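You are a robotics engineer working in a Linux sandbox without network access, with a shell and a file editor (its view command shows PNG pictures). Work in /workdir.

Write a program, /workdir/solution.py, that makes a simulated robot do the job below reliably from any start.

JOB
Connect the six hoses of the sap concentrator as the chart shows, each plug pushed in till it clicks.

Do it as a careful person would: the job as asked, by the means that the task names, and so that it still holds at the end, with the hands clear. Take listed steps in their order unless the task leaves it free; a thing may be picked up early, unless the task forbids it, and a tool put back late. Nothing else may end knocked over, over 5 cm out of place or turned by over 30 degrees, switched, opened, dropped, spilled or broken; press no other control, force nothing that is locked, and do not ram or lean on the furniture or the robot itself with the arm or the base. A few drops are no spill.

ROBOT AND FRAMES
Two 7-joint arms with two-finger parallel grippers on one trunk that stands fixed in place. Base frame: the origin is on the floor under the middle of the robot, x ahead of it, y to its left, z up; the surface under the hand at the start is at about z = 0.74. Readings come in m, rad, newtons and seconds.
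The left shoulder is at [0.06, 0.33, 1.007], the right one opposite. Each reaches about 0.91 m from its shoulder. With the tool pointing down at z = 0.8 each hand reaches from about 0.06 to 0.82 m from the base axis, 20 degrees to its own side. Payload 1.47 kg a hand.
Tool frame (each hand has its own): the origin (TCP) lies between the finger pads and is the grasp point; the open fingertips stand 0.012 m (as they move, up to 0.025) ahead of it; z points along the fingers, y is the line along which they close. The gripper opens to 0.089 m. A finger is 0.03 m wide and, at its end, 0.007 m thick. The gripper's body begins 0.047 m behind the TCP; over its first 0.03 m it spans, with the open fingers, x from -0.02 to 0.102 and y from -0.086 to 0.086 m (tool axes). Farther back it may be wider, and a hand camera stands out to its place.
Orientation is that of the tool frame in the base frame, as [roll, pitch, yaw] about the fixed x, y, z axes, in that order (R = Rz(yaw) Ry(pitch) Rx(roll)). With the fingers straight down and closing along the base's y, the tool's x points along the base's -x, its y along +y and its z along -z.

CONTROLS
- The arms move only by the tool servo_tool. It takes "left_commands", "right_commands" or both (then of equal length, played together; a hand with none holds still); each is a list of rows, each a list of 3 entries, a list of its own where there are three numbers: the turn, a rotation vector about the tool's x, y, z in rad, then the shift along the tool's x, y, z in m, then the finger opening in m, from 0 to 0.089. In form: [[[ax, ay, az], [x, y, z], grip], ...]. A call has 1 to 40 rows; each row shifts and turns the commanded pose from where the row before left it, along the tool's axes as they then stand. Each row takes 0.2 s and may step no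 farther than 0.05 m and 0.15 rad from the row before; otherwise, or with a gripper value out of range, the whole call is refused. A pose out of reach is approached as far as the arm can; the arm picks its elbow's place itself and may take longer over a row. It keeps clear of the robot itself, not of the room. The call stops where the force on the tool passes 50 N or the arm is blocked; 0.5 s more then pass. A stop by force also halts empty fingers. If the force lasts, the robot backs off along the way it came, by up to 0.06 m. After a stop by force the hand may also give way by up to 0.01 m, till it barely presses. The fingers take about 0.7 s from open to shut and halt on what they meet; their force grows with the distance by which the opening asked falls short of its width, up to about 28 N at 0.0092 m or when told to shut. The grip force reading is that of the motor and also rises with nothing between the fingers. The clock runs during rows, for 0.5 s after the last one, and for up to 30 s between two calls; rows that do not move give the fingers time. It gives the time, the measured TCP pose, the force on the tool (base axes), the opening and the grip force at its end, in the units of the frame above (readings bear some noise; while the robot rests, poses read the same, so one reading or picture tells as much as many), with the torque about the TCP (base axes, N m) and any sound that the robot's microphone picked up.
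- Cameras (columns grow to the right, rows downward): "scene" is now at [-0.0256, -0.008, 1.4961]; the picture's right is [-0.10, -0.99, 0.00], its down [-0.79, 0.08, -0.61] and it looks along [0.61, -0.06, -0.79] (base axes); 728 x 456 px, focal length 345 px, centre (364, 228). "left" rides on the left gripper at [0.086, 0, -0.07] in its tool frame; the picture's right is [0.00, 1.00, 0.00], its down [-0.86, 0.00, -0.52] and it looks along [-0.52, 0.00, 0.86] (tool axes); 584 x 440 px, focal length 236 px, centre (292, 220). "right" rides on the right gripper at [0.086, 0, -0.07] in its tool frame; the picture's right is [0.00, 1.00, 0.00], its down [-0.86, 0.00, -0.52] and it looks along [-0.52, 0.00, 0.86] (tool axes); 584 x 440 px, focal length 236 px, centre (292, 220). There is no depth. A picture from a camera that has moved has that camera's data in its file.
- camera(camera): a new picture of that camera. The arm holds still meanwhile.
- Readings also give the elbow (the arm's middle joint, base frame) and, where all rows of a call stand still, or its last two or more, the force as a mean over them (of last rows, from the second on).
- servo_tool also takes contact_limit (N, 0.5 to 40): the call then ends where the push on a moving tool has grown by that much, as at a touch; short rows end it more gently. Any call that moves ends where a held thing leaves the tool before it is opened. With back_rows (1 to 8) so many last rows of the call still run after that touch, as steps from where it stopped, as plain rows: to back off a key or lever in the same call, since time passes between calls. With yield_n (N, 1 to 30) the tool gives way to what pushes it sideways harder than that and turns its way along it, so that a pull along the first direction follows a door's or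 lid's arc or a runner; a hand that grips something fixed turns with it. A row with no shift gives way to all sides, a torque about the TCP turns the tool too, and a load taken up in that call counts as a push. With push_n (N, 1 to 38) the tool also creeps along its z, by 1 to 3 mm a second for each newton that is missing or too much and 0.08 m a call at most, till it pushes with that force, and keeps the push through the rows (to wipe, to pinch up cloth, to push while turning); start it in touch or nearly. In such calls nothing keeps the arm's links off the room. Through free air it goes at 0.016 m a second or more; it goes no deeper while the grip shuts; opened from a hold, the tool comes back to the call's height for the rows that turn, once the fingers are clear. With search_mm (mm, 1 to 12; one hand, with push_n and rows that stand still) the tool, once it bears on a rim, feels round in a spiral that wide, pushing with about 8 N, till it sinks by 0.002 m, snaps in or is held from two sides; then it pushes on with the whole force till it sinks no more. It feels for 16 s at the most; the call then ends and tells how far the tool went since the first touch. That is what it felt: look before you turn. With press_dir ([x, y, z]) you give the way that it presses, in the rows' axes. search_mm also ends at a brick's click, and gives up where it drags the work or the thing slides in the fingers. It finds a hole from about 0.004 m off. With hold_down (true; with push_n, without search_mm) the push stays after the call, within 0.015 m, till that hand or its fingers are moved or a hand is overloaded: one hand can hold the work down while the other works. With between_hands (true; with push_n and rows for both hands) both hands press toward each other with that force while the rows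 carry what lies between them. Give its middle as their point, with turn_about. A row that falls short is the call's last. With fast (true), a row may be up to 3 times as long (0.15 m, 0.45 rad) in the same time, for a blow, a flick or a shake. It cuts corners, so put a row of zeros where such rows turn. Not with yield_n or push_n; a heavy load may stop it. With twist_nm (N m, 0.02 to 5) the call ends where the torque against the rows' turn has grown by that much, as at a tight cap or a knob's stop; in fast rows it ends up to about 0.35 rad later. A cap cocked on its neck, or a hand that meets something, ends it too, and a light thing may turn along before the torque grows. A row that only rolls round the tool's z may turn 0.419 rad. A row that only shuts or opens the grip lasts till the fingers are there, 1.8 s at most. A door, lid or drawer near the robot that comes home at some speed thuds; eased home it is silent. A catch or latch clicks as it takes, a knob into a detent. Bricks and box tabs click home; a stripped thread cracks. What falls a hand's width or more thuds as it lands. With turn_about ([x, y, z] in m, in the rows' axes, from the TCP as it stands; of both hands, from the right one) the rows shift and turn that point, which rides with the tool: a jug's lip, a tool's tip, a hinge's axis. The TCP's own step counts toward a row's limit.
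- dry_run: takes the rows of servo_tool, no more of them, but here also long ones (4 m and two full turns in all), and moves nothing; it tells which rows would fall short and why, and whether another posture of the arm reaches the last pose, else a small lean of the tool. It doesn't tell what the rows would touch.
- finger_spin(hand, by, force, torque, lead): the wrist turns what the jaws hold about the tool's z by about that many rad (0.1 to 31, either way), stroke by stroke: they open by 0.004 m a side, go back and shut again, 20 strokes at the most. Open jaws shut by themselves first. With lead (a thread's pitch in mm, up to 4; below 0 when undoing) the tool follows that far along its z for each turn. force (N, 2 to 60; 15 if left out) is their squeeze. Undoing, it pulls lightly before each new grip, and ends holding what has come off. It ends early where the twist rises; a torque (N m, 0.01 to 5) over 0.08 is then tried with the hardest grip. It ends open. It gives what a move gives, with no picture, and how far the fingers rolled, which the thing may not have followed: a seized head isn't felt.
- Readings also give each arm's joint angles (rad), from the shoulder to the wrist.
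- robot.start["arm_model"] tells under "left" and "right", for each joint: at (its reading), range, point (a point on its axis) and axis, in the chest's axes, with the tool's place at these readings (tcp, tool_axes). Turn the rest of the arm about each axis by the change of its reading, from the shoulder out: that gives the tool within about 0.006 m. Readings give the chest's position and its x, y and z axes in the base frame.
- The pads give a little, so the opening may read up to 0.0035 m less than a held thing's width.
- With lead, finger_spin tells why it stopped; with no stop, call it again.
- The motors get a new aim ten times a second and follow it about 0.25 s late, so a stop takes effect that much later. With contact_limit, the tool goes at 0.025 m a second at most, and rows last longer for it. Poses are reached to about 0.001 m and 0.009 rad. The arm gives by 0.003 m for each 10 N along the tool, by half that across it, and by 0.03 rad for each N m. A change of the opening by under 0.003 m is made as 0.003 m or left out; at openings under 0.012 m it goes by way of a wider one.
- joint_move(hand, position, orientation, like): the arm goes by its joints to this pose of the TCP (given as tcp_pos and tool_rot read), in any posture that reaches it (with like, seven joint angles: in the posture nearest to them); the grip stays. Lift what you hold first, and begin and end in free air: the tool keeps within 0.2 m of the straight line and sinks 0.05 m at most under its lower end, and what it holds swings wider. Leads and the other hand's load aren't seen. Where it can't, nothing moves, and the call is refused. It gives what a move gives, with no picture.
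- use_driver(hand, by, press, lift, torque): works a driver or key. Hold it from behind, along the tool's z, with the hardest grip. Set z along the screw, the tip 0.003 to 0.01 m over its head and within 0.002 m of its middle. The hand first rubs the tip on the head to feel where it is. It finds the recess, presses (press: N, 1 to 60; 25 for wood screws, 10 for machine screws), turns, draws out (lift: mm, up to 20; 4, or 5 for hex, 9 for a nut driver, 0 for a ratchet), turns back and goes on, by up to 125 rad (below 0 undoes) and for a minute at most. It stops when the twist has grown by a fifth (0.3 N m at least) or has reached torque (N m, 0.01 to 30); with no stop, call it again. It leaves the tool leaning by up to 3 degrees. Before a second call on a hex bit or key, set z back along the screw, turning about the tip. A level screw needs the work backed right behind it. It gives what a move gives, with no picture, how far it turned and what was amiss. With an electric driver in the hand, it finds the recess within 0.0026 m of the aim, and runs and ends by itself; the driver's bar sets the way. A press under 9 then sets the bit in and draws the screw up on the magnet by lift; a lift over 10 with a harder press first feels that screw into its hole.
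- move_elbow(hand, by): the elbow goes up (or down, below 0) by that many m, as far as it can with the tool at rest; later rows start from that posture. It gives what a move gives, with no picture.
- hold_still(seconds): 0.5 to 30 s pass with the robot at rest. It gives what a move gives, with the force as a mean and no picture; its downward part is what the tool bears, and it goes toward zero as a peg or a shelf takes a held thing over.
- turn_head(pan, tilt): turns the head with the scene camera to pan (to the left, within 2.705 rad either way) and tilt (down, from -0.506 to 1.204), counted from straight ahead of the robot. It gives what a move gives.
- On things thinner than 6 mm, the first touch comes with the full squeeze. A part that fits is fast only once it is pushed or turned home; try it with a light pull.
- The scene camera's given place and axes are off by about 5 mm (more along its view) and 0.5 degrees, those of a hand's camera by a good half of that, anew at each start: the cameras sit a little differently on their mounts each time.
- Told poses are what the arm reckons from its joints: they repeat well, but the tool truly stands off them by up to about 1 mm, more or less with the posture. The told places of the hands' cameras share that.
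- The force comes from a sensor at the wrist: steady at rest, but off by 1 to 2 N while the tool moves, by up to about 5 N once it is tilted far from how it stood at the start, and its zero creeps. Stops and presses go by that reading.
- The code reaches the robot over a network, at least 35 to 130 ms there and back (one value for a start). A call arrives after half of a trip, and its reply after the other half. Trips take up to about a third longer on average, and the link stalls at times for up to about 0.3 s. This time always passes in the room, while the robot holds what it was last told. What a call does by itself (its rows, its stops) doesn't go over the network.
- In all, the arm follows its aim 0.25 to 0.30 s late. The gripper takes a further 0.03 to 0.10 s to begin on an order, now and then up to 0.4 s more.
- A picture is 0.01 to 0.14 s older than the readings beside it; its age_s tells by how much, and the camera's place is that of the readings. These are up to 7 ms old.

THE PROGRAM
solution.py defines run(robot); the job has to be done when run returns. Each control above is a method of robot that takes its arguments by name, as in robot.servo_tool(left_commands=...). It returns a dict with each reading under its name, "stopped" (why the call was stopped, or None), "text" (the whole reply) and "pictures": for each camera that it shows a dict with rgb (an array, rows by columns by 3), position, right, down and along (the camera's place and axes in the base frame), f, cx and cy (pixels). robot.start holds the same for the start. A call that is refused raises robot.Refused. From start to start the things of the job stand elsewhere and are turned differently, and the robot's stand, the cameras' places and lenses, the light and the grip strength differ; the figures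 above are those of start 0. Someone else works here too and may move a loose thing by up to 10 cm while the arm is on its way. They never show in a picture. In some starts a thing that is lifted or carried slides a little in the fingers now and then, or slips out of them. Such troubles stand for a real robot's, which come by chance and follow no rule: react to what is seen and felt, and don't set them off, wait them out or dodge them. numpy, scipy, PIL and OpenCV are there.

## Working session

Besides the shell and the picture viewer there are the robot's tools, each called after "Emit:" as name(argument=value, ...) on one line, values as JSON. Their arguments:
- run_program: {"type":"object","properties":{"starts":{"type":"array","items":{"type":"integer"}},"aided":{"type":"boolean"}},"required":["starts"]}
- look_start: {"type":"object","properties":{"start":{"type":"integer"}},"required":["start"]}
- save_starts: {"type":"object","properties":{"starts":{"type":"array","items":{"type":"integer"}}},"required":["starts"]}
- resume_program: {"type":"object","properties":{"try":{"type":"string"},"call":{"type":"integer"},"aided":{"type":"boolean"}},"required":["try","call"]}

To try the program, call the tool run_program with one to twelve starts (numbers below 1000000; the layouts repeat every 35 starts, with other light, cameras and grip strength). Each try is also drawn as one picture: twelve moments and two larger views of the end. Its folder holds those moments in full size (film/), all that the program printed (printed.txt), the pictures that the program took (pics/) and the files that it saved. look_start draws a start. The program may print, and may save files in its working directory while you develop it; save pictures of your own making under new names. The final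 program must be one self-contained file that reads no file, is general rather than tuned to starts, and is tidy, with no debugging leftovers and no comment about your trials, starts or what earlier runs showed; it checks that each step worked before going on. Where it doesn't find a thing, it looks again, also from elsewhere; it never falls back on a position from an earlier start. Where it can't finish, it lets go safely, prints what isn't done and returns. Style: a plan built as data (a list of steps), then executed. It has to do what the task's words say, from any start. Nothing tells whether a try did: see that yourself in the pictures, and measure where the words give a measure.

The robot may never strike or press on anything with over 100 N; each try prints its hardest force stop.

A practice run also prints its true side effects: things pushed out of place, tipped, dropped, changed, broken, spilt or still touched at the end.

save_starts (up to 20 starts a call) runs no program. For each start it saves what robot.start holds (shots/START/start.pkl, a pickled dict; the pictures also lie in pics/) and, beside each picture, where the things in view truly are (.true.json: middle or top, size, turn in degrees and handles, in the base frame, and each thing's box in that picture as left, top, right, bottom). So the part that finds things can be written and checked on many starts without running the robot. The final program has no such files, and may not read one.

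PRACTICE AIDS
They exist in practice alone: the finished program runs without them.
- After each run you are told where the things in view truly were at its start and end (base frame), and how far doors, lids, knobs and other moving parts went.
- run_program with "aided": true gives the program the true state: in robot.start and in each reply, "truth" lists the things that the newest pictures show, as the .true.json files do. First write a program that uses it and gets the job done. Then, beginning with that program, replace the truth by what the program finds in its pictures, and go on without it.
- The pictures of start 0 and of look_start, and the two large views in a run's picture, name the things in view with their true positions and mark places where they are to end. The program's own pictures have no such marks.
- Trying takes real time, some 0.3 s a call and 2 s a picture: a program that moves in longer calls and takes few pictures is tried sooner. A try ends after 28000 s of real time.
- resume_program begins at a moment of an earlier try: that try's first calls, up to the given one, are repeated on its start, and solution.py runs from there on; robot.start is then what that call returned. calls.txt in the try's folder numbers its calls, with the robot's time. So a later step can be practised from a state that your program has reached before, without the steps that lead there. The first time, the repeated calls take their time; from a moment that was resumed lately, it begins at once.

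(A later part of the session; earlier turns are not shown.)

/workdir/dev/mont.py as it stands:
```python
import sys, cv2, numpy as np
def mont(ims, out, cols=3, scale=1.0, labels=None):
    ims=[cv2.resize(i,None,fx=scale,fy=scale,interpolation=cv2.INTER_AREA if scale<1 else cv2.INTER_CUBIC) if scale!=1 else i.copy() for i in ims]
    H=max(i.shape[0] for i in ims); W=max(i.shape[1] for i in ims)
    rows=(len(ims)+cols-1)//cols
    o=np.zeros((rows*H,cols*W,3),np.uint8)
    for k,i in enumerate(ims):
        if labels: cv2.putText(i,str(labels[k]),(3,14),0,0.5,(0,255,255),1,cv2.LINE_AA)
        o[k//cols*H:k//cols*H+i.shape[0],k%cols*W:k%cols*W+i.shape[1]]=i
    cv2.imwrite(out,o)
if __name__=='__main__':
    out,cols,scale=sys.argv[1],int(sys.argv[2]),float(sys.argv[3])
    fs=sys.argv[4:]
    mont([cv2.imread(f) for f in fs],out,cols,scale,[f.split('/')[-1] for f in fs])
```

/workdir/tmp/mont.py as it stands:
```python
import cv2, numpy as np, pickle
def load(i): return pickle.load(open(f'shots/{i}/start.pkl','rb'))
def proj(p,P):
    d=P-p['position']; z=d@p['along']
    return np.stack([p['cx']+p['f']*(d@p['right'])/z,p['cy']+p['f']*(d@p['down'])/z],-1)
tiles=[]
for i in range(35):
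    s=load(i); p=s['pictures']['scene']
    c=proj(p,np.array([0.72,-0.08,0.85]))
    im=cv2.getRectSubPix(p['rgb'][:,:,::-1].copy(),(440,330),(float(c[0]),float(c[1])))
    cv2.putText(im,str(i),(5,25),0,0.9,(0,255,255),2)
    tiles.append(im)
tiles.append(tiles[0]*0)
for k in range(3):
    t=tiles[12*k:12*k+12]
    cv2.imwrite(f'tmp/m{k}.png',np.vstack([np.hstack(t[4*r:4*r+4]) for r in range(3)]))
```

View /workdir/tmp/m0.png

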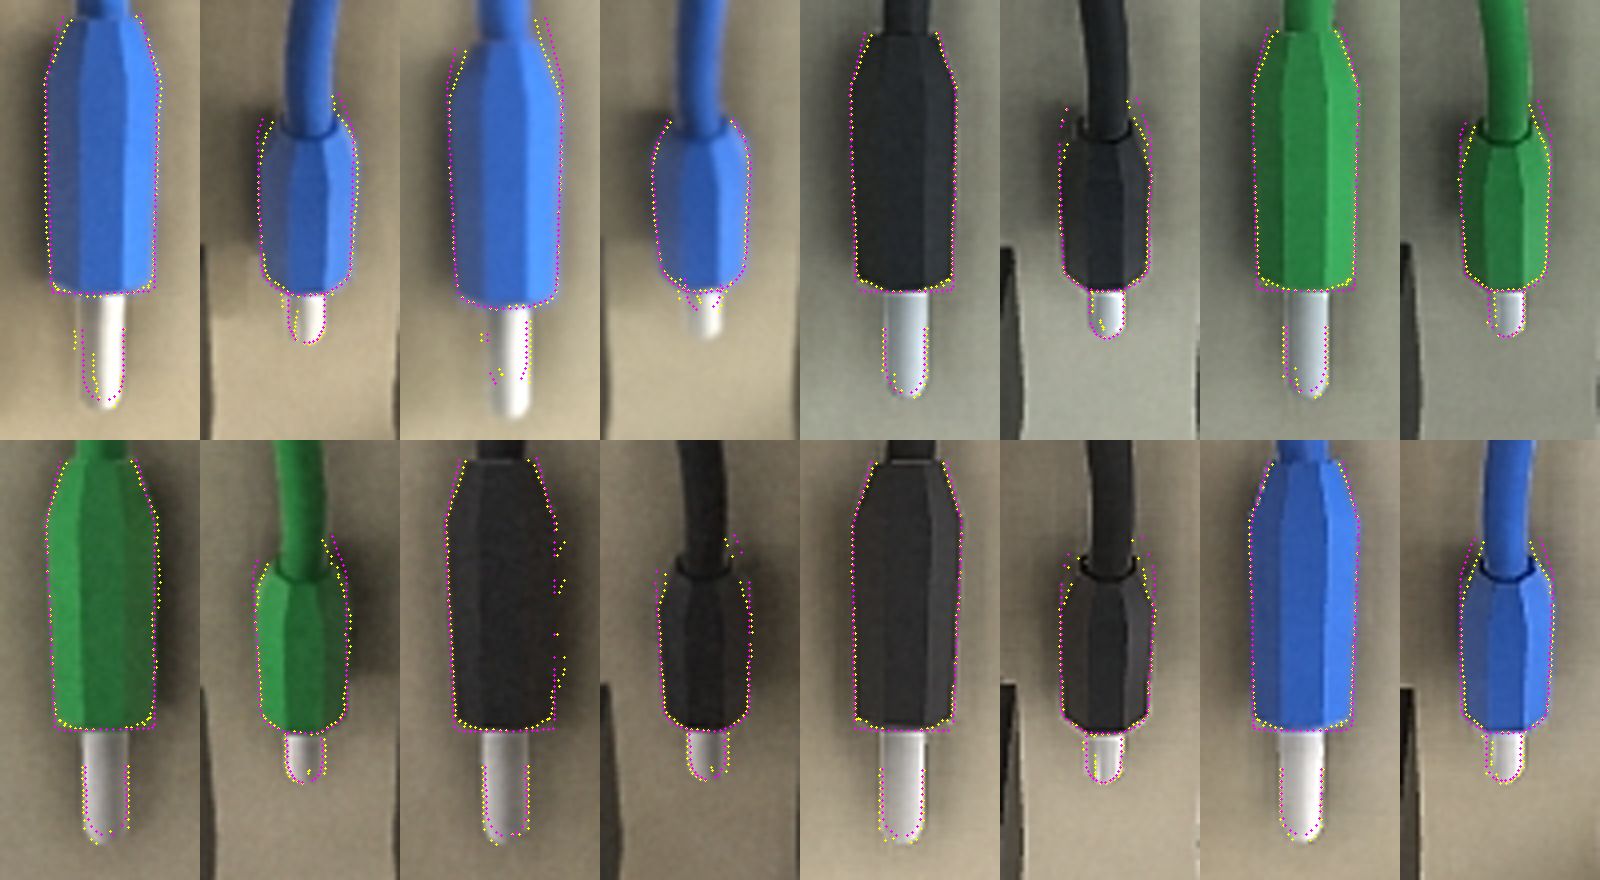

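```bash
cd /workdir; ls; ls src dev tmp runs; wc -l src/*.py dev/*.py; cat src/a_head.py src/b_motion.py
```

```text
dev
pics
runs
shots
solution.py
src
start0
tmp
dev:
base.py
collect.py
data.py
e1.py
e2.py
e3.py
e4.py
e5.py
e6.py
kin.py
machines.pkl
mont.py
vis.py

runs:
003_start12
004_start0
005_start0
006_start0
007_start0
008_start0
009_start0
010_start0
011_start0
011_start1
011_start12
011_start16
011_start17
011_start26
011_start31
011_start33
011_start34
011_start4
011_start6
011_start9

src:
a_head.py
b_motion.py
c_machine.py
d_hoses.py

tmp:
c1.py
c2.py
c3.py
cal011.pkl
m0.png
m1.png
m2.png
mont.py
o1.py
o2.py
o3.py
o4.py
t1.py
t2.py
t3.py
t4.py
t5.py
tr.py
z0.png
  136 src/a_head.py
  125 src/b_motion.py
  101 src/c_machine.py
  216 src/d_hoses.py
   53 dev/base.py
   47 dev/collect.py
   14 dev/data.py
   15 dev/e1.py
   20 dev/e2.py
   11 dev/e3.py
   17 dev/e4.py
   31 dev/e5.py
   14 dev/e6.py
   24 dev/kin.py
   14 dev/mont.py
   15 dev/vis.py
  853 total
"""Connects the six hoses of the sap concentrator as its chart shows."""
import itertools
from collections import namedtuple

import cv2
import numpy as np
from scipy import ndimage, optimize, sparse
from scipy.sparse.csgraph import dijkstra
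from scipy.spatial.transform import Rotation

DEG = np.pi / 180
UP = np.array([0.0, 0.0, 1.0])

# Sockets by their distance from the leftmost one, along the row of panels.
SOCKETS = {
    "sap tank out": 0.0, "filter in": 0.105, "filter out": 0.155,
    "pump in": 0.235, "pump out": 0.285, "membrane feed": 0.355,
    "membrane water": 0.405, "membrane sweet": 0.455, "sweet tank in": 0.543,
    "water tank in": 0.645, "valve in": 0.728, "valve out": 0.778,
}
CHART = {
    "green": ("sap tank out", "pump in"),
    "red": ("pump out", "filter in"),
    "black": ("filter out", "membrane feed"),
    "blue": ("membrane water", "water tank in"),
    "orange": ("membrane sweet", "valve in"),
    "yellow": ("valve out", "sweet tank in"),
}
ROW = np.array(list(SOCKETS.values()))

TABLE_Z = 0.74
SOCKET_HEIGHT = 0.0555
RING_RADIUS = 0.0095
# A plug along its axis, from the front of its body: the pin lies ahead, the taper behind.
PIN_LENGTH, PIN_RADIUS = 0.015, 0.003
BODY_LENGTH, BODY_RADIUS = 0.025, 0.007
PLUG_LENGTH, TAPER_RADIUS = 0.032, 0.0049
HOSE_LENGTH, HOSE_RADIUS = 0.335, 0.0035
# Hue, its leeway and saturation, all measured against the table's own colour.
TINTS = {"red": (1 * DEG, 16 * DEG, 1.4), "orange": (27 * DEG, 16 * DEG, 1.2), "yellow": (57 * DEG, 19 * DEG, 1.1),
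         "green": (142 * DEG, 30 * DEG, 0.9), "blue": (-136 * DEG, 30 * DEG, 1.3)}
SHOULDERS = {"left": np.array([0.06, 0.33, 1.007]), "right": np.array([0.06, -0.33, 1.007])}
OPEN = 0.089


# ---------------------------------------------------------------- geometry

def wrap(angle):
    return (angle + np.pi) % (2 * np.pi) - np.pi


def along(heading):
    return np.array([np.cos(heading), np.sin(heading), 0.0])


def bearing(vector):
    return float(np.arctan2(vector[1], vector[0]))


class Pose(namedtuple("Pose", "point heading tilt roll", defaults=(0.0, 0.0))):
    """A downward tool. Its camera looks toward `heading`, which counts whole turns of
    the wrist; `tilt` leans the fingers that way and `roll` leans them to the left."""

    @property
    def axes(self):
        lean = Rotation.from_euler("ZYX", [self.heading, -self.tilt, self.roll])
        return lean.as_matrix() * [-1.0, 1.0, -1.0]

    def moved(self, shift):
        return self._replace(point=self.point + shift)

    def at_height(self, z):
        return self._replace(point=np.array([self.point[0], self.point[1], z]))

    def flat(self):
        return np.array([*self.point, self.heading, self.tilt, self.roll])


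class Machine:
    """The row of panels: s runs along it to the right, d away from it, h above the table."""

    def __init__(self, x, y, heading, table=TABLE_Z):
        self.origin = np.array([x, y, table])
        self.heading = heading
        self.inward = along(heading)
        self.right = along(heading - np.pi / 2)
        self.basis = np.array([self.right, -self.inward, UP])

    def point(self, s, d, h=0.0):
        return self.origin + np.stack(np.broadcast_arrays(s, d, h), -1) @ self.basis

    def local(self, point):
        return (np.asarray(point) - self.origin) @ self.basis.T

    def socket(self, name):
        return self.point(SOCKETS[name], 0.0, SOCKET_HEIGHT)


class View:
    """A picture with the camera that took it; `fix` corrects the camera's mounting."""

    def __init__(self, picture, name, fix=np.zeros(6)):
        self.name = name
        self.picture = picture
        self.rgb = np.asarray(picture["rgb"], np.float32)
        self.focal = float(picture["f"])
        self.centre = np.array([picture["cx"], picture["cy"]]) - 0.5
        told = np.array([picture["right"], picture["down"], picture["along"]]).T
        self.told = (np.array(picture["position"], float), Rotation.from_matrix(told).as_matrix())
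        self.correct(fix)

    def correct(self, fix):
        position, axes = self.told
        self.position = position + axes @ fix[:3]
        self.axes = axes @ Rotation.from_rotvec(fix[3:]).as_matrix()

    def project(self, points):
        seen = (np.asarray(points) - self.position) @ self.axes
        return self.centre + self.focal * seen[..., :2] / np.maximum(seen[..., 2:], 1e-3)

    def onto(self, pixels, point, normal):
        """Where the rays through these pixels meet a plane."""
        flat = (np.asarray(pixels) - self.centre) / self.focal
        rays = np.concatenate([flat, np.ones_like(flat[..., :1])], -1) @ self.axes.T
        return self.position + rays * (((point - self.position) @ normal) / (rays @ normal))[..., None]

    def inside(self, pixels, margin=1):
        size = np.array(self.rgb.shape[1::-1])
        return np.all((pixels >= margin) & (pixels <= size - 1 - margin), -1)


def sample(image, pixels):
    """Bilinear values of an image at an array of rows of pixels."""
    return cv2.remap(image, pixels.astype(np.float32), None, cv2.INTER_LINEAR,
                     borderMode=cv2.BORDER_REPLICATE)


# ---------------------------------------------------------------- motion

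class Trouble(Exception):
    """A step did not go as meant."""


def wrist_angle(hand, point, heading):
    """How far the wrist is wound: its joint allows about 0 to one whole turn."""
    return heading - bearing(point - SHOULDERS[hand])


def wrist_strain(hand, point, heading):
    """By how much the elbow has to help the wrist out."""
    return max(0.0, abs(wrist_angle(hand, point, heading) - np.pi) - np.pi)


def reach(hand, point):
    return float(np.hypot(*(point - SHOULDERS[hand])[:2]))


def wound(hand, point, heading, near=np.pi):
    """The heading, give or take whole turns, that winds the wrist nearest to `near`."""
    return heading + 2 * np.pi * round((near - wrist_angle(hand, point, heading)) / (2 * np.pi))


def rows_between(poses, grip):
    rows = []
    for before, after in zip(poses, poses[1:]):
        axes = before.axes
        turn = Rotation.from_matrix(axes.T @ after.axes).as_rotvec()
        rows.append([turn.tolist(), (axes.T @ (after.point - before.point)).tolist(), float(grip)])
    return rows


def interpolate(waypoints, step, turn, ease=0):
    """Poses along the waypoints, at most `step` and `turn` apart, eased in and out."""
    flat = np.array([pose.flat() for pose in waypoints])
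    change = np.diff(flat, axis=0)
    length = np.maximum(np.linalg.norm(change[:, :3], axis=1) / step,
                        np.abs(change[:, 3:]).sum(1) / turn) + 1e-6
    marks = np.concatenate([[0.0], np.cumsum(length)])
    for count in itertools.count(1):
        index = np.arange(count)
        speed = np.minimum(1.0, (np.minimum(index, index[::-1]) + 1) / (ease + 1))
        if speed.sum() >= marks[-1] - 1e-3:
            break
    where = np.concatenate([[0.0], np.cumsum(speed)]) * marks[-1] / speed.sum()
    dense = np.array([np.interp(where, marks, column) for column in flat.T]).T
    return [Pose(row[:3], *row[3:]) for row in dense]


class Arms:
    """Moves the hands and keeps track of what they were last told."""

    def __init__(self, robot):
        self.robot = robot
        self.reading = robot.start
        if "left_tcp_pos" not in self.reading:
            self.wait(0.5)
        self.grip = {hand: min(OPEN, self.width(hand)) for hand in SHOULDERS}
        self.told = {hand: self.pose(hand) for hand in SHOULDERS}

    def pose(self, hand):
        point = np.array(self.reading[hand + "_tcp_pos"])
        axes = Rotation.from_euler("xyz", self.reading[hand + "_tool_rot"]).as_matrix()
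        heading, pitch, roll = Rotation.from_matrix(axes * [-1.0, 1.0, -1.0]).as_euler("ZYX")
        joint = self.reading[hand + "_joint angles"][6]
        near = np.pi + (joint if hand == "left" else -joint)
        return Pose(point, wound(hand, point, heading, near), -pitch, roll)

    def width(self, hand):
        return self.reading[hand + "_grip_width"]

    def force(self, hand):
        return np.array(self.reading.get(hand + "_mean force", self.reading[hand + "_contact_force"]))

    def wait(self, seconds):
        self.reading = self.robot.hold_still(seconds=seconds)

    def servo(self, rows, **options):
        self.reading = self.robot.servo_tool(
            **{hand + "_commands": part for hand, part in rows.items()}, **options)
        return self.reading["stopped"]

    def travel(self, paths, step=0.04, turn=0.14, ease=2, **options):
        """Takes each hand through its waypoints; tells why it stopped, if it did."""
        rows = {hand: rows_between(interpolate([self.told[hand], *path], step, turn, ease), self.grip[hand])
                for hand, path in paths.items()}
        count = max(map(len, rows.values()))
        for hand, part in rows.items():
            part += self.still(hand, count - len(part))
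        stopped = None
        for first in range(0, count, 40):
            stopped = self.servo({hand: part[first:first + 40] for hand, part in rows.items()}, **options)
            if stopped:
                break
        for hand, path in paths.items():
            miss = np.abs(self.pose(hand).flat() - path[-1].flat())
            arrived = not stopped and miss[:3].max() < 0.004 and miss[3:].max() < 0.03
            self.told[hand] = path[-1] if arrived else self.pose(hand)
            if not arrived and not stopped:
                stopped = f"the {hand} hand fell short"
        return stopped

    def move(self, hand, *path, **options):
        stopped = self.travel({hand: path}, **options)
        if stopped:
            raise Trouble(stopped)

    def still(self, hand, count):
        return [[[0.0] * 3, [0.0] * 3, float(self.grip[hand])] for _ in range(count)]

    def set_grip(self, hand, opening):
        self.grip[hand] = opening
        self.servo({hand: self.still(hand, 3)})

    def can_follow(self, hand, *path):
        poses = interpolate([self.told[hand], *path], 0.15, 0.6)
        try:
            reply = self.robot.dry_run(**{hand + "_commands": rows_between(poses, self.grip[hand])})
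        except self.robot.Refused:
            return False
        return not any("fall short" in key for key in reply)
```

```bash
cd /workdir; cat src/c_machine.py src/d_hoses.py
```

```text
# ---------------------------------------------------------------- finding the machine

def find_machine(view):
    """The machine's place, to about a centimetre, from the pattern of its dark sockets."""
    light = cv2.GaussianBlur(np.log(view.rgb.mean(2) + 8), (0, 0), 1.0)
    radius = 0.0174 * view.focal
    around = [ndimage.shift(light, (0.8 * radius * np.sin(a), radius * np.cos(a)), order=1, mode="nearest")
              for a in np.arange(12) * 30 * DEG]
    depth = np.sort(around, 0)[1] - light
    rows, columns = np.nonzero((depth == cv2.dilate(depth, np.ones((5, 5)))) & (depth > 0.25))
    spots = view.onto(np.c_[columns, rows], UP * (TABLE_Z + SOCKET_HEIGHT), UP)[:, :2]
    near = (spots[:, 0] > 0.3) & (spots[:, 0] < 1.0) & (np.abs(spots[:, 1]) < 1.0)
    spots, weight = spots[near], depth[rows, columns][near]
    best = (0.0, None, None)
    for first, second in itertools.permutations(spots, 2):
        span = np.linalg.norm(second - first)
        if span < 0.15 or (first - second)[1] < 0.7 * span:
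            continue
        for a, b in zip(*np.nonzero(np.abs(ROW - ROW[:, None] - span) < 0.012)):
            guess = first + np.outer((ROW - ROW[a]) / (ROW[b] - ROW[a]), second - first)
            gaps = np.linalg.norm(guess[:, None] - spots, axis=2)
            match, gap = gaps.argmin(1), gaps.min(1)
            score = (weight[match] * np.exp(-(gap / 0.006) ** 2)).sum()
            if score > best[0]:
                best = (score, match, gap < 0.008)
    _, match, good = best
    if match is None or good.sum() < 7:
        return None
    start, run = np.linalg.lstsq(np.c_[np.ones(12), ROW][good], spots[match[good]], rcond=None)[0]
    right = run / np.linalg.norm(run)
    return Machine(*(start + ROW.mean() * (run - right)), bearing(right) + np.pi / 2)


def find_ring(view, machine, s, search):
    """The pixel at the middle of the socket expected at s, if its ring shows whole."""
    offset = machine.point(s, 0.0, SOCKET_HEIGHT) - view.position
    distance = np.linalg.norm(offset)
    if distance > 0.45 or offset @ machine.inward < 0.4 * distance:
        return None

    def face(across, up):
        return view.project(machine.point(s + across, 0.0, SOCKET_HEIGHT + up))

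    grey = view.rgb.mean(2)
    cell = 0.0005
    small, large = (np.arange(-n, n + 1) * cell for n in (28, 28 + int(search / cell)))
    disc = (np.hypot(*np.meshgrid(small, small)) > RING_RADIUS + 0.0005).astype(np.float32)
    match = cv2.matchTemplate(sample(grey, face(*np.meshgrid(large, large))), disc, cv2.TM_CCOEFF_NORMED)
    _, quality, _, place = cv2.minMaxLoc(match)
    if quality < 0.6:
        return None
    middle = large[np.array(place) + 28]
    angles = np.arange(24) * 15 * DEG
    spokes = np.c_[np.cos(angles), np.sin(angles)]
    radii = np.linspace(RING_RADIUS - 0.0035, RING_RADIUS + 0.0045, 33)
    for _ in range(2):
        pixels = face(*(middle[:, None, None] + spokes.T[:, :, None] * radii))
        if not view.inside(pixels).all():
            return None
        profile = sample(grey, pixels)
        ring, panel = np.median(profile[:, :4]), np.median(profile[:, -4:])
        if panel < 1.3 * ring or profile[:, -1].min() < (ring + panel) / 2:
            return None
        dark = np.clip((panel - profile) / (panel - ring) * 1.5 - 0.25, 0, 1)
        edge = radii[0] + (dark.sum(1) - 0.5) * (radii[1] - radii[0])
        circle = np.c_[spokes, np.ones(24)]
        fit = np.linalg.lstsq(circle, edge, rcond=None)[0]
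        middle = middle + fit[:2]
    if np.std(edge - circle @ fit) > 0.0006 or abs(fit[2] - RING_RADIUS) > 0.001 + 0.08 * search:
        return None
    return face(*middle)


def calibrate(machine, views):
    """The machine's exact place and each hand camera's mounting, from the sockets seen."""
    hands = list(SHOULDERS)
    guess = np.array([*machine.origin[:2], machine.heading, TABLE_Z, *np.zeros(12)])
    spread = np.array([0.02, 0.02, 0.05, 0.001, *[0.0025, 0.0025, 0.004, 0.004, 0.004, 0.004] * 2])

    def apply(values):
        for view in views:
            view.correct(values[4:].reshape(2, 6)[hands.index(view.name)])
        return Machine(*values[:4])

    def misfit(scaled, seen):
        model = apply(guess + scaled * spread)
        errors = [(view.project(model.point(s, 0.0, SOCKET_HEIGHT)) - pixel) / 0.4 for view, s, pixel in seen]
        return np.concatenate([*errors, scaled])

    scaled = np.zeros(16)
    for search in (0.026, 0.012, 0.005):
        seen = [(view, s, find_ring(view, machine, s, search)) for view in views for s in ROW]
        seen = [sight for sight in seen if sight[2] is not None]
        scaled = optimize.least_squares(misfit, scaled, args=(seen,), loss="soft_l1", f_scale=2.0).x
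        machine = apply(guess + scaled * spread)
    counts = [sum(view.name == hand for view, _, _ in seen) for hand in hands]
    if min(counts) < 6 or np.median(np.abs(misfit(scaled, seen))) > 2.0:
        return None
    return machine, dict(zip(hands, (scaled * spread)[4:].reshape(2, 6)))


# ---------------------------------------------------------------- finding the hoses

CLEAR_ROWS = 0.1      # the fingers show below this slope under the hand camera's axis


def unhidden(view, pixels):
    return view.inside(pixels) & (pixels[..., 1] < view.centre[1] + CLEAR_ROWS * view.focal)


def likeness(ratio, colour):
    """From 0 to 1, how much pixels look like a hose; `ratio` is their colour over the table's."""
    red, green, blue = np.moveaxis(ratio, -1, 0)
    light = ratio.mean(-1)
    chroma = (red - (green + blue) / 2 + 0.866j * (green - blue)) / (light + 0.03)
    if colour == "black":
        return np.clip((0.56 - light) / 0.24, 0, 1) * np.clip((0.6 - np.abs(chroma)) / 0.2, 0, 1)
    hue, leeway, saturation = TINTS[colour]
    match = np.clip((leeway - np.abs(wrap(np.angle(chroma) - hue))) / (6 * DEG), 0, 1)
    return match * np.clip((np.abs(chroma) / saturation - 0.2) / 0.55, 0, 1)


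def paleness(ratio):
    """From 0 to 1, how much pixels look like a plug's grey pin."""
    red, green, blue = np.moveaxis(ratio, -1, 0)
    return np.clip((blue / (red + 0.03) - 1.03) / 0.15, 0, 1) * np.clip((red / (blue + 0.03) - 0.5) / 0.15, 0, 1) \
        * np.clip((green - 0.55) / 0.2, 0, 1)


def table_edges(machine, views):
    """The table's left, right and front edge in the machine's frame: where the light drops."""
    def drop(view, s, d, places):
        pixels = view.project(machine.point(s, d))
        light = ndimage.grey_closing(np.median(np.log(sample(view.rgb, pixels).mean(2) + 5), axis=1), 30)
        seen = view.inside(pixels).all(1)
        slope = ndimage.gaussian_filter1d(light, 3, order=1) * ndimage.binary_erosion(seen, iterations=5)
        return places[slope.argmin()]

    out, across = np.arange(0.03, 0.3, 0.001), np.linspace(0.0, 0.25, 60)[None]
    left, right, front = -0.07 - out, ROW[-1] + 0.05 + out, 0.14 + out
    return (drop(views[0], left[:, None], across, left), drop(views[1], right[:, None], across, right),
            drop(views[0], across, front[:, None], front))


Plug = namedtuple("Plug", "colour front heading pitch")


class TableMap:
    """The table seen from above, put together from hand camera pictures."""

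    def __init__(self, machine, edges, views, window, cell):
        self.machine, self.cell = machine, cell
        self.corner = np.array([window[0], window[2]])
        self.s, self.d = np.meshgrid(np.arange(window[0], window[1], cell), np.arange(window[2], window[3], cell))
        left, right, front = edges
        behind = (self.d < 0.003) & (self.s > -0.09) & (self.s < ROW[-1] + 0.075)
        self.table = (self.s > left + 0.005) & (self.s < right - 0.005) & (self.d < front - 0.005) & ~behind
        points = machine.point(self.s, self.d, 0.006)
        ratio, total = np.zeros(points.shape), np.zeros(self.s.shape)
        for view in views:
            pixels = view.project(points)
            seen = self.table & unhidden(view, pixels)
            if seen.any():
                colours = sample(view.rgb, pixels)
                view.table_colour = np.median(colours[seen], 0) + 1
                weight = seen * (0.3 / np.linalg.norm(points - view.position, axis=2)) ** 24
                ratio += colours / view.table_colour * weight[..., None]
                total += weight
        self.seen = total > 0
        self.ratio = np.where(self.seen[..., None], ratio / np.maximum(total, 1e-30)[..., None], 1.0).astype(np.float32)
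        self.likeness = {colour: likeness(self.ratio, colour).astype(np.float32) for colour in CHART}
        self.pale = paleness(self.ratio).astype(np.float32)
        self.masks = {colour: self.without_specks(like > 0.45) for colour, like in self.likeness.items()}
        self.plugs = {colour: self.find_plugs(colour) for colour in CHART}

    def without_specks(self, mask):
        size = int(0.0035 / self.cell)
        labels, _ = ndimage.label(cv2.morphologyEx(mask.astype(np.uint8), cv2.MORPH_OPEN, np.ones((size, size))))
        large = np.bincount(labels.ravel()) * self.cell ** 2 > 0.00007
        return large[labels] & (labels > 0)

    def cells(self, points):
        return (self.machine.local(points)[..., :2] - self.corner) / self.cell

    def places(self, cells):
        s, d = np.moveaxis(np.asarray(cells) * self.cell + self.corner, -1, 0)
        return self.machine.point(s, d)

    def patch(self, image, points, headings, ahead, aside):
        """The image over a rectangle at each point, turned by its heading: one row per point."""
        x, y = (part.ravel() for part in np.meshgrid(ahead, aside))
        cos, sin = np.cos(headings)[:, None], np.sin(headings)[:, None]
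        offsets = np.stack([cos * x - sin * y, sin * x + cos * y, 0 * cos * x], -1)
        return sample(image.astype(np.float32), self.cells(np.reshape(points, (-1, 1, 3)) + offsets))

    def plug_scores(self, colour, fronts, headings):
        def mean(image, first, last, aside):
            return self.patch(image, fronts, headings, np.linspace(first, last, 6), aside).mean(1)

        like = self.likeness[colour]
        sides = [mean(like, -0.023, -0.002, [y, 1.2 * y]) for y in (-0.0047, 0.0047)]
        flanks = [mean(like, -0.023, 0.0, [y, 1.25 * y]) for y in (-0.0105, 0.0105)]
        return (0.5 * np.minimum(*sides) + 0.5 * np.mean(sides, 0) - 0.25 * (np.mean(flanks, 0) + np.minimum(*flanks))
                + 0.3 * mean(like, -0.004, -0.001, [-0.005, 0.0, 0.005])
                - 0.8 * mean(like, 0.002, 0.012, [-0.005, 0.0, 0.005])
                + 0.3 * mean(self.pale, 0.003, 0.012, [-0.001, 0.001])
                + 0.2 * mean(like, -0.045, -0.03, [-0.001, 0.001]))

    def find_plugs(self, colour):
        """Plugs of this colour lying on the table, the clearest first."""
        thick = cv2.GaussianBlur(self.likeness[colour], (0, 0), 0.006 / self.cell)
        size = int(0.02 / self.cell) | 1
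        rows, columns = np.nonzero((thick == cv2.dilate(thick, np.ones((size, size)))) & (thick > 0.45))
        found = []
        for index in np.argsort(-thick[rows, columns])[:10]:
            middle = self.places([columns[index], rows[index]])
            turns, ahead = (part.ravel() for part in np.meshgrid(np.arange(36) * 10 * DEG, np.arange(3, 12) * 0.002))
            tries = np.c_[middle[0] + ahead * np.cos(turns), middle[1] + ahead * np.sin(turns), turns]
            for scale in (0.0, 1.0, 0.5, 0.25):
                if scale:
                    nudges = np.array(list(itertools.product(range(-2, 3), repeat=3)))
                    tries = best + nudges * scale * [0.0012, 0.0012, 4 * DEG]
                scores = self.plug_scores(colour, np.c_[tries[:, :2], 0 * tries[:, 0]], tries[:, 2])
                best = tries[scores.argmax()]
            front = np.array([best[0], best[1], self.machine.origin[2] + BODY_RADIUS])
            found.append((scores.max(), Plug(colour, front, best[2], 0.0)))
        plugs = []
        for score, plug in sorted(found, key=lambda item: -item[0]):
            if score > 0.95 and all(np.linalg.norm(plug.front - other.front) > 0.014 for other in plugs):
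                plugs.append(plug)
        self.scores = getattr(self, "scores", {}); self.scores[colour] = sorted((round(float(s), 2) for s, _ in found), reverse=True)
        return plugs[:2]


def plug_axes(heading, pitch):
    return Rotation.from_euler("ZY", [heading, -pitch]).as_matrix()


def outline(view, front, axes, rings, skip):
    """Points on the silhouette of a round, convex part, in its own frame, and their outward normals."""
    angles = np.arange(16) * np.pi / 8
    corners = np.concatenate([np.c_[np.full(16, t), r * np.cos(angles), r * np.sin(angles)] for t, r in rings])
    pixels = view.project(front + corners @ axes.T)
    hull = cv2.convexHull(pixels.astype(np.float32), returnPoints=False).ravel()
    points, normals = [], []
    for a, b in zip(hull, np.roll(hull, -1)):
        run = pixels[b] - pixels[a]
        length = np.linalg.norm(run)
        normal = np.array([run[1], -run[0]]) / (length + 1e-9)
        normal *= np.sign(normal @ (pixels[a] - pixels.mean(0)))
        count = int(round(length / 1.5))
        for share in (np.arange(count) + 0.5) / max(count, 1):
            point = corners[a] + share * (corners[b] - corners[a])
            if not skip(point):
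                points.append(point)
                normals.append(normal)
    return np.reshape(points, (-1, 3)), np.reshape(normals, (-1, 2))


def edge_offsets(image, pixels, normals, span, least):
    """How far out along each normal the image falls most steeply; nan where it does not."""
    steps = np.arange(-span - 1.5, span + 1.6, 0.5)
    profile = sample(image, pixels[:, None] + steps[:, None] * normals[:, None])
    fall = -ndimage.gaussian_filter1d(profile, 1.2, axis=1, order=1, mode="nearest")
    peak = (fall * np.exp(-0.5 * (steps / span) ** 2))[:, 3:-3].argmax(1) + 3
    before, at, after = (fall[np.arange(len(peak)), peak + k] for k in (-1, 0, 1))
    shift = np.clip(0.5 * (before - after) / np.minimum(before - 2 * at + after, -1e-6), -1, 1)
    return np.where(at > least, steps[peak] + 0.5 * shift, np.nan)


def plug_images(view, colour):
    """Two images in which the plug's body and its pin stand out bright."""
    ratio = view.rgb / view.table_colour
    light = ratio.mean(2)
    body = -0.6 * np.log(light + 0.1) if colour == "black" else likeness(ratio, colour) * (0.5 + 0.7 * light)
    return body.astype(np.float32), np.log(ratio[..., 2] + 0.1).astype(np.float32)


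def fit_plug(plug, views):
    """The plug's place in space from its outline in several pictures, or None if that does not fit."""
    parts = [([(0.0, 0.0073), (-BODY_LENGTH, 0.0073), (-PLUG_LENGTH, TAPER_RADIUS)], lambda p: p[0] < 1e-4 - PLUG_LENGTH),
             ([(0.0, PIN_RADIUS), (PIN_LENGTH - 0.003, PIN_RADIUS), (PIN_LENGTH - 0.001, 0.0022), (PIN_LENGTH, 0.0005)],
              lambda p: p[0] < 0.005)]
    images = [plug_images(view, plug.colour) for view in views]
    guess = np.array([*plug.front, plug.heading, plug.pitch, *np.zeros(2 * len(views))])
    spread = np.array([0.01, 0.01, 0.01, 0.3, 0.2, *np.full(2 * len(views), 0.5)])

    def misfit(scaled, edges):
        values = guess + scaled * spread
        axes = plug_axes(*values[3:5])
        errors = [((view.project(values[:3] + points @ axes.T) - pixels) * normals).sum(1) + swell
                  for (view, points, normals, pixels), swell in zip(edges, values[5:])]
        return np.concatenate([*errors, scaled])

    scaled = np.zeros(len(guess))
    for span in (5.0, 4.0, 3.0, 2.0, 2.0):
        values = guess + scaled * spread
        axes = plug_axes(*values[3:5])
        edges, expected = [], 0
        for view, pair in zip(views, images):
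            for (rings, skip), image in zip(parts, pair):
                points, normals = outline(view, values[:3], axes, rings, skip)
                if not len(points):
                    return None
                pixels = view.project(values[:3] + points @ axes.T)
                offsets = edge_offsets(image, pixels, normals, span, 0.02)
                good = np.isfinite(offsets) & unhidden(view, pixels)
                edges.append((view, points[good], normals[good], (pixels + offsets[:, None] * normals)[good]))
                expected += len(points)
        scaled = optimize.least_squares(misfit, scaled, args=(edges,), loss="cauchy", f_scale=0.15 * span).x
    values = guess + scaled * spread
    fit_plug.info = ((np.abs(misfit(scaled, edges)[:-len(guess)]) < 0.8).sum() / expected, values[5:], edges)
    if (np.abs(misfit(scaled, edges)[:-len(guess)]) < 0.8).sum() < 0.55 * expected:
        return None
    return Plug(plug.colour, values[:3], values[3], values[4])
```

```bash
cd /workdir; cat dev/data.py dev/collect.py tmp/o4.py; cat dev/kin.py
```

```text
import sys,pickle,glob,numpy as np,cv2
sys.path.insert(0,'/workdir/dev')
from mont import mont
def load(*parts):
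    ns={}
    for p in parts: exec(compile(open(f'/workdir/src/{p}.py').read(),p,'exec'),ns)
    return ns
def logs(run):
    out={}
    for d in sorted(glob.glob(f'/workdir/runs/{run}_start*'),key=lambda d:int(d.split('start')[-1])):
        f=glob.glob(d+'/**/log.pkl',recursive=True)
        if f: out[int(d.split('start')[-1])]=f[0]
    return out
def bgr(x): return np.ascontiguousarray(np.clip(np.asarray(x),0,255).astype(np.uint8)[:,:,::-1])

import time,pickle
def run(robot):
    t0=time.time()
    arms=Arms(robot); log=[]
    def snap(c,tag):
        r=robot.camera(camera=c); p=r['pictures'][c]
        log.append(dict(tag=tag,cam=c,pic=p,truth=r.get('truth'),reading={k:v for k,v in arms.reading.items() if k not in('pictures','truth','arm_model')}))
        return View(p,c),r.get('truth')
    def show(tag):
        print(tag,'t',arms.reading['t'],'wall %.0f'%(time.time()-t0),*[(h,np.round((arms.pose(h).flat()-arms.told[h].flat())*1000,1).tolist(),arms.reading[h+'_elbow'],arms.reading[h+'_joint angles']) for h in SHOULDERS],sep=' ')
    def park(h):
        p=np.array([0.28,0.60*(1 if h=='left' else -1),1.05]); c=arms.told[h]
        w=np.clip(wrist_angle(h,c.point,c.heading),40*DEG,320*DEG)
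        return Pose(p,w+bearing(p-SHOULDERS[h]))
    def at(h,s,d,z,turn=0,tilt=0):
        p=M.point(s,d,z); c=arms.told[h]
        opts=[wound(h,p,M.heading+turn)+k*2*np.pi for k in (-1,0,1)]
        return Pose(p,min(opts,key=lambda a:abs(a-c.heading)+25*wrist_strain(h,p,a)),tilt)
    print(arms.travel({h:[park(h)] for h in SHOULDERS})); show('park')
    robot.turn_head(pan=0.0,tilt=0.95)
    v,truth=snap('scene','scene'); M=find_machine(v); print(M.origin,M.heading/DEG)
    S={'left':0.10,'right':0.66}
    print(arms.travel({h:[at(h,S[h],0.20,0.32)] for h in S})); show('survey')
    T=[]
    for h in S: T+=snap(h,'survey')[1]
    for turn,tilt,d,z in ((0,20,0.15,0.15),(55,8,0.12,0.14),(-55,8,0.12,0.14)):
        sg={'left':1,'right':-1}
        print(arms.travel({h:[at(h,S[h]+0.04*sg[h],d,z,turn*DEG*sg[h],tilt*DEG)] for h in S})); show('cal')
        for h in S: snap(h,'cal')
    print(arms.travel({h:[arms.told[h].at_height(1.05),park(h)] for h in SHOULDERS})); show('park')
    plugs={tuple(np.round(t['centre'],2)):t for t in T if 'plug' in t['name']}
    hoses={t['name']:t for t in T if t['name'].endswith('hose')}
    rng=np.random.default_rng(int(abs(M.origin[0])*1e6))
    for h in S:
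        c=[t for t in plugs.values() if 0.25<reach(h,np.array(t['centre']))<0.6 and M.local(t['centre'])[1]>0.085 and t['name'][:-5] in hoses]
        rng.shuffle(c)
        for t in c[:2]:
            P=np.array(t['centre']); hd=bearing(P-np.array(hoses[t['name'][:-5]]['centre'])); hd=wound(h,P,hd)
            g=Pose(P-0.015*along(hd)+UP*0.021,hd,8*DEG)
            arms.grip[h]=OPEN
            print(t['name'],arms.travel({h:[arms.told[h].at_height(1.0),g.at_height(1.0),g.moved(UP*0.07+along(hd)*0.08)]})); show('look1'); snap(h,'look1 '+t['name'])
            arms.grip[h]=0.024
            print(arms.travel({h:[g.moved(UP*0.03)]})); show('look2'); snap(h,'look2 '+t['name'])
        arms.grip[h]=OPEN
        print(arms.travel({h:[arms.told[h].at_height(1.05),park(h)]})); show('park')
    pickle.dump(log,open('log.pkl','wb'))
import sys,time; sys.path.insert(0,'dev')
from data import *
np.set_printoptions(precision=2,suppress=True,linewidth=200)
g=load('a_head','b_motion','c_machine','d_hoses'); g['CLEAR_ROWS']=0.3; globals().update(g)
cal=pickle.load(open('tmp/cal011.pkl','rb')); ims=[];lab=[];R=[]
for st,f in logs('011').items():
    if st==26: continue
    L=pickle.load(open(f,'rb')); M=Machine(*cal[st][0]); E=(-0.218,0.97,0.308)
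    for l1,l2 in zip(L,L[1:]):
        if not l1['tag'].startswith('look1'): continue
        V=[View(l['pic'],l['cam'],cal[st][1][l['cam']]) for l in (l1,l2)]; c=l1['tag'].split()[1]
        tr=min([t for t in l1['truth'] if t['name']==c+' hose plug'],key=lambda t:np.linalg.norm(t['centre']-V[0].position))
        s,d,_=M.local(tr['centre']); W=(s-0.12,s+0.12,d-0.12,d+0.12)
        TableMap(M,E,V[1:],W,0.003 if 0 else 0.001); T=TableMap(M,E,V[:1],W,0.0008)
        if not T.plugs[c]: print(st,c,'none',T.scores[c]); continue
        p0=T.plugs[c][0]; t=time.time(); p=fit_plug(p0,V); q,sw,edges=fit_plug.info
        if p is None: print(st,c,'nofit',q); continue
        A=plug_axes(p.heading,p.pitch); e=(p.front-0.0085*A[:,0]-tr['centre'])@A*1000; R.append([*e,p.pitch/DEG])
        print(st,l1['cam'][0],c[:5],'sc',T.scores[c][0],'e0',((p0.front-0.0085*A[:,0]-tr['centre'])@A*1000)[:2],'e',e,'pitch %.1f'%(p.pitch/DEG),tr['tilt'],'q %.2f'%q,sw,'%.1fs'%(time.time()-t))
        if len(ims)<16:
            for v in V:
                o=(v.project(p.front-0.0085*A[:,0])-[25,55]).astype(int); o=np.maximum(o,0); im=cv2.resize(bgr(v.rgb[o[1]:o[1]+110,o[0]:o[0]+50]),None,fx=4,fy=4,interpolation=cv2.INTER_CUBIC)
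                for vv,pts,nn,px in edges:
                    if vv is v:
                        for a in px: cv2.circle(im,tuple(((a-o+0.5)*4).astype(int)),1,(0,255,255),-1)
                        for a in v.project(p.front+pts@A.T): cv2.circle(im,tuple(((a-o+0.5)*4).astype(int)),1,(255,0,255),-1)
                ims.append(im)
print(np.mean(R,0),np.std(R,0))
mont(ims,'tmp/m0.png',8)
import numpy as np, pickle
from scipy.spatial.transform import Rotation as Rot
def turn(axis, a):
    x,y,z=axis; K=np.array([[0,-z,y],[z,0,-x],[-y,x,0]])
    return np.eye(3)+np.sin(a)*K+(1-np.cos(a))*K@K
class Arm:
    def __init__(s,start,h):
        m=start['arm_model'][h]; s.at=np.array(m['at']); s.lo,s.hi=np.array(m['range']).T
        s.P=np.array(m['point'])+start['chest position']; s.A=np.array(m['axis']); s.A/=np.linalg.norm(s.A,axis=1)[:,None]
        s.tcp=np.array(m['tcp'])+start['chest position']; s.R=np.array(m['tool_axes']).T
    def fk(s,q):
        R=np.eye(3);t=np.zeros(3);P=[];A=[]
        for i in range(7):
            p=R@s.P[i]+t;a=R@s.A[i];P.append(p);A.append(a)
            T=turn(a,q[i]-s.at[i]);R=T@R;t=T@(t-p)+p
        return R@s.tcp+t,R@s.R,np.array(P),np.array(A)
if __name__=='__main__':
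    np.set_printoptions(precision=4,suppress=True)
    for i in (0,1):
        st=pickle.load(open(f'shots/{i}/start.pkl','rb'))
        for h in ('left','right'):
            a=Arm(st,h);p,R,P,A=a.fk(np.zeros(7));print(h,p,R.T.round(3).tolist(),P.round(4).tolist(),A.round(3).tolist(),sep='\n')
    st=pickle.load(open(f'shots/0/start.pkl','rb'));a=Arm(st,'left')
    print(a.fk([0.461, 0.325, -0.386, 2.105, 0.178, 0.738, -3.053])[:2])
```

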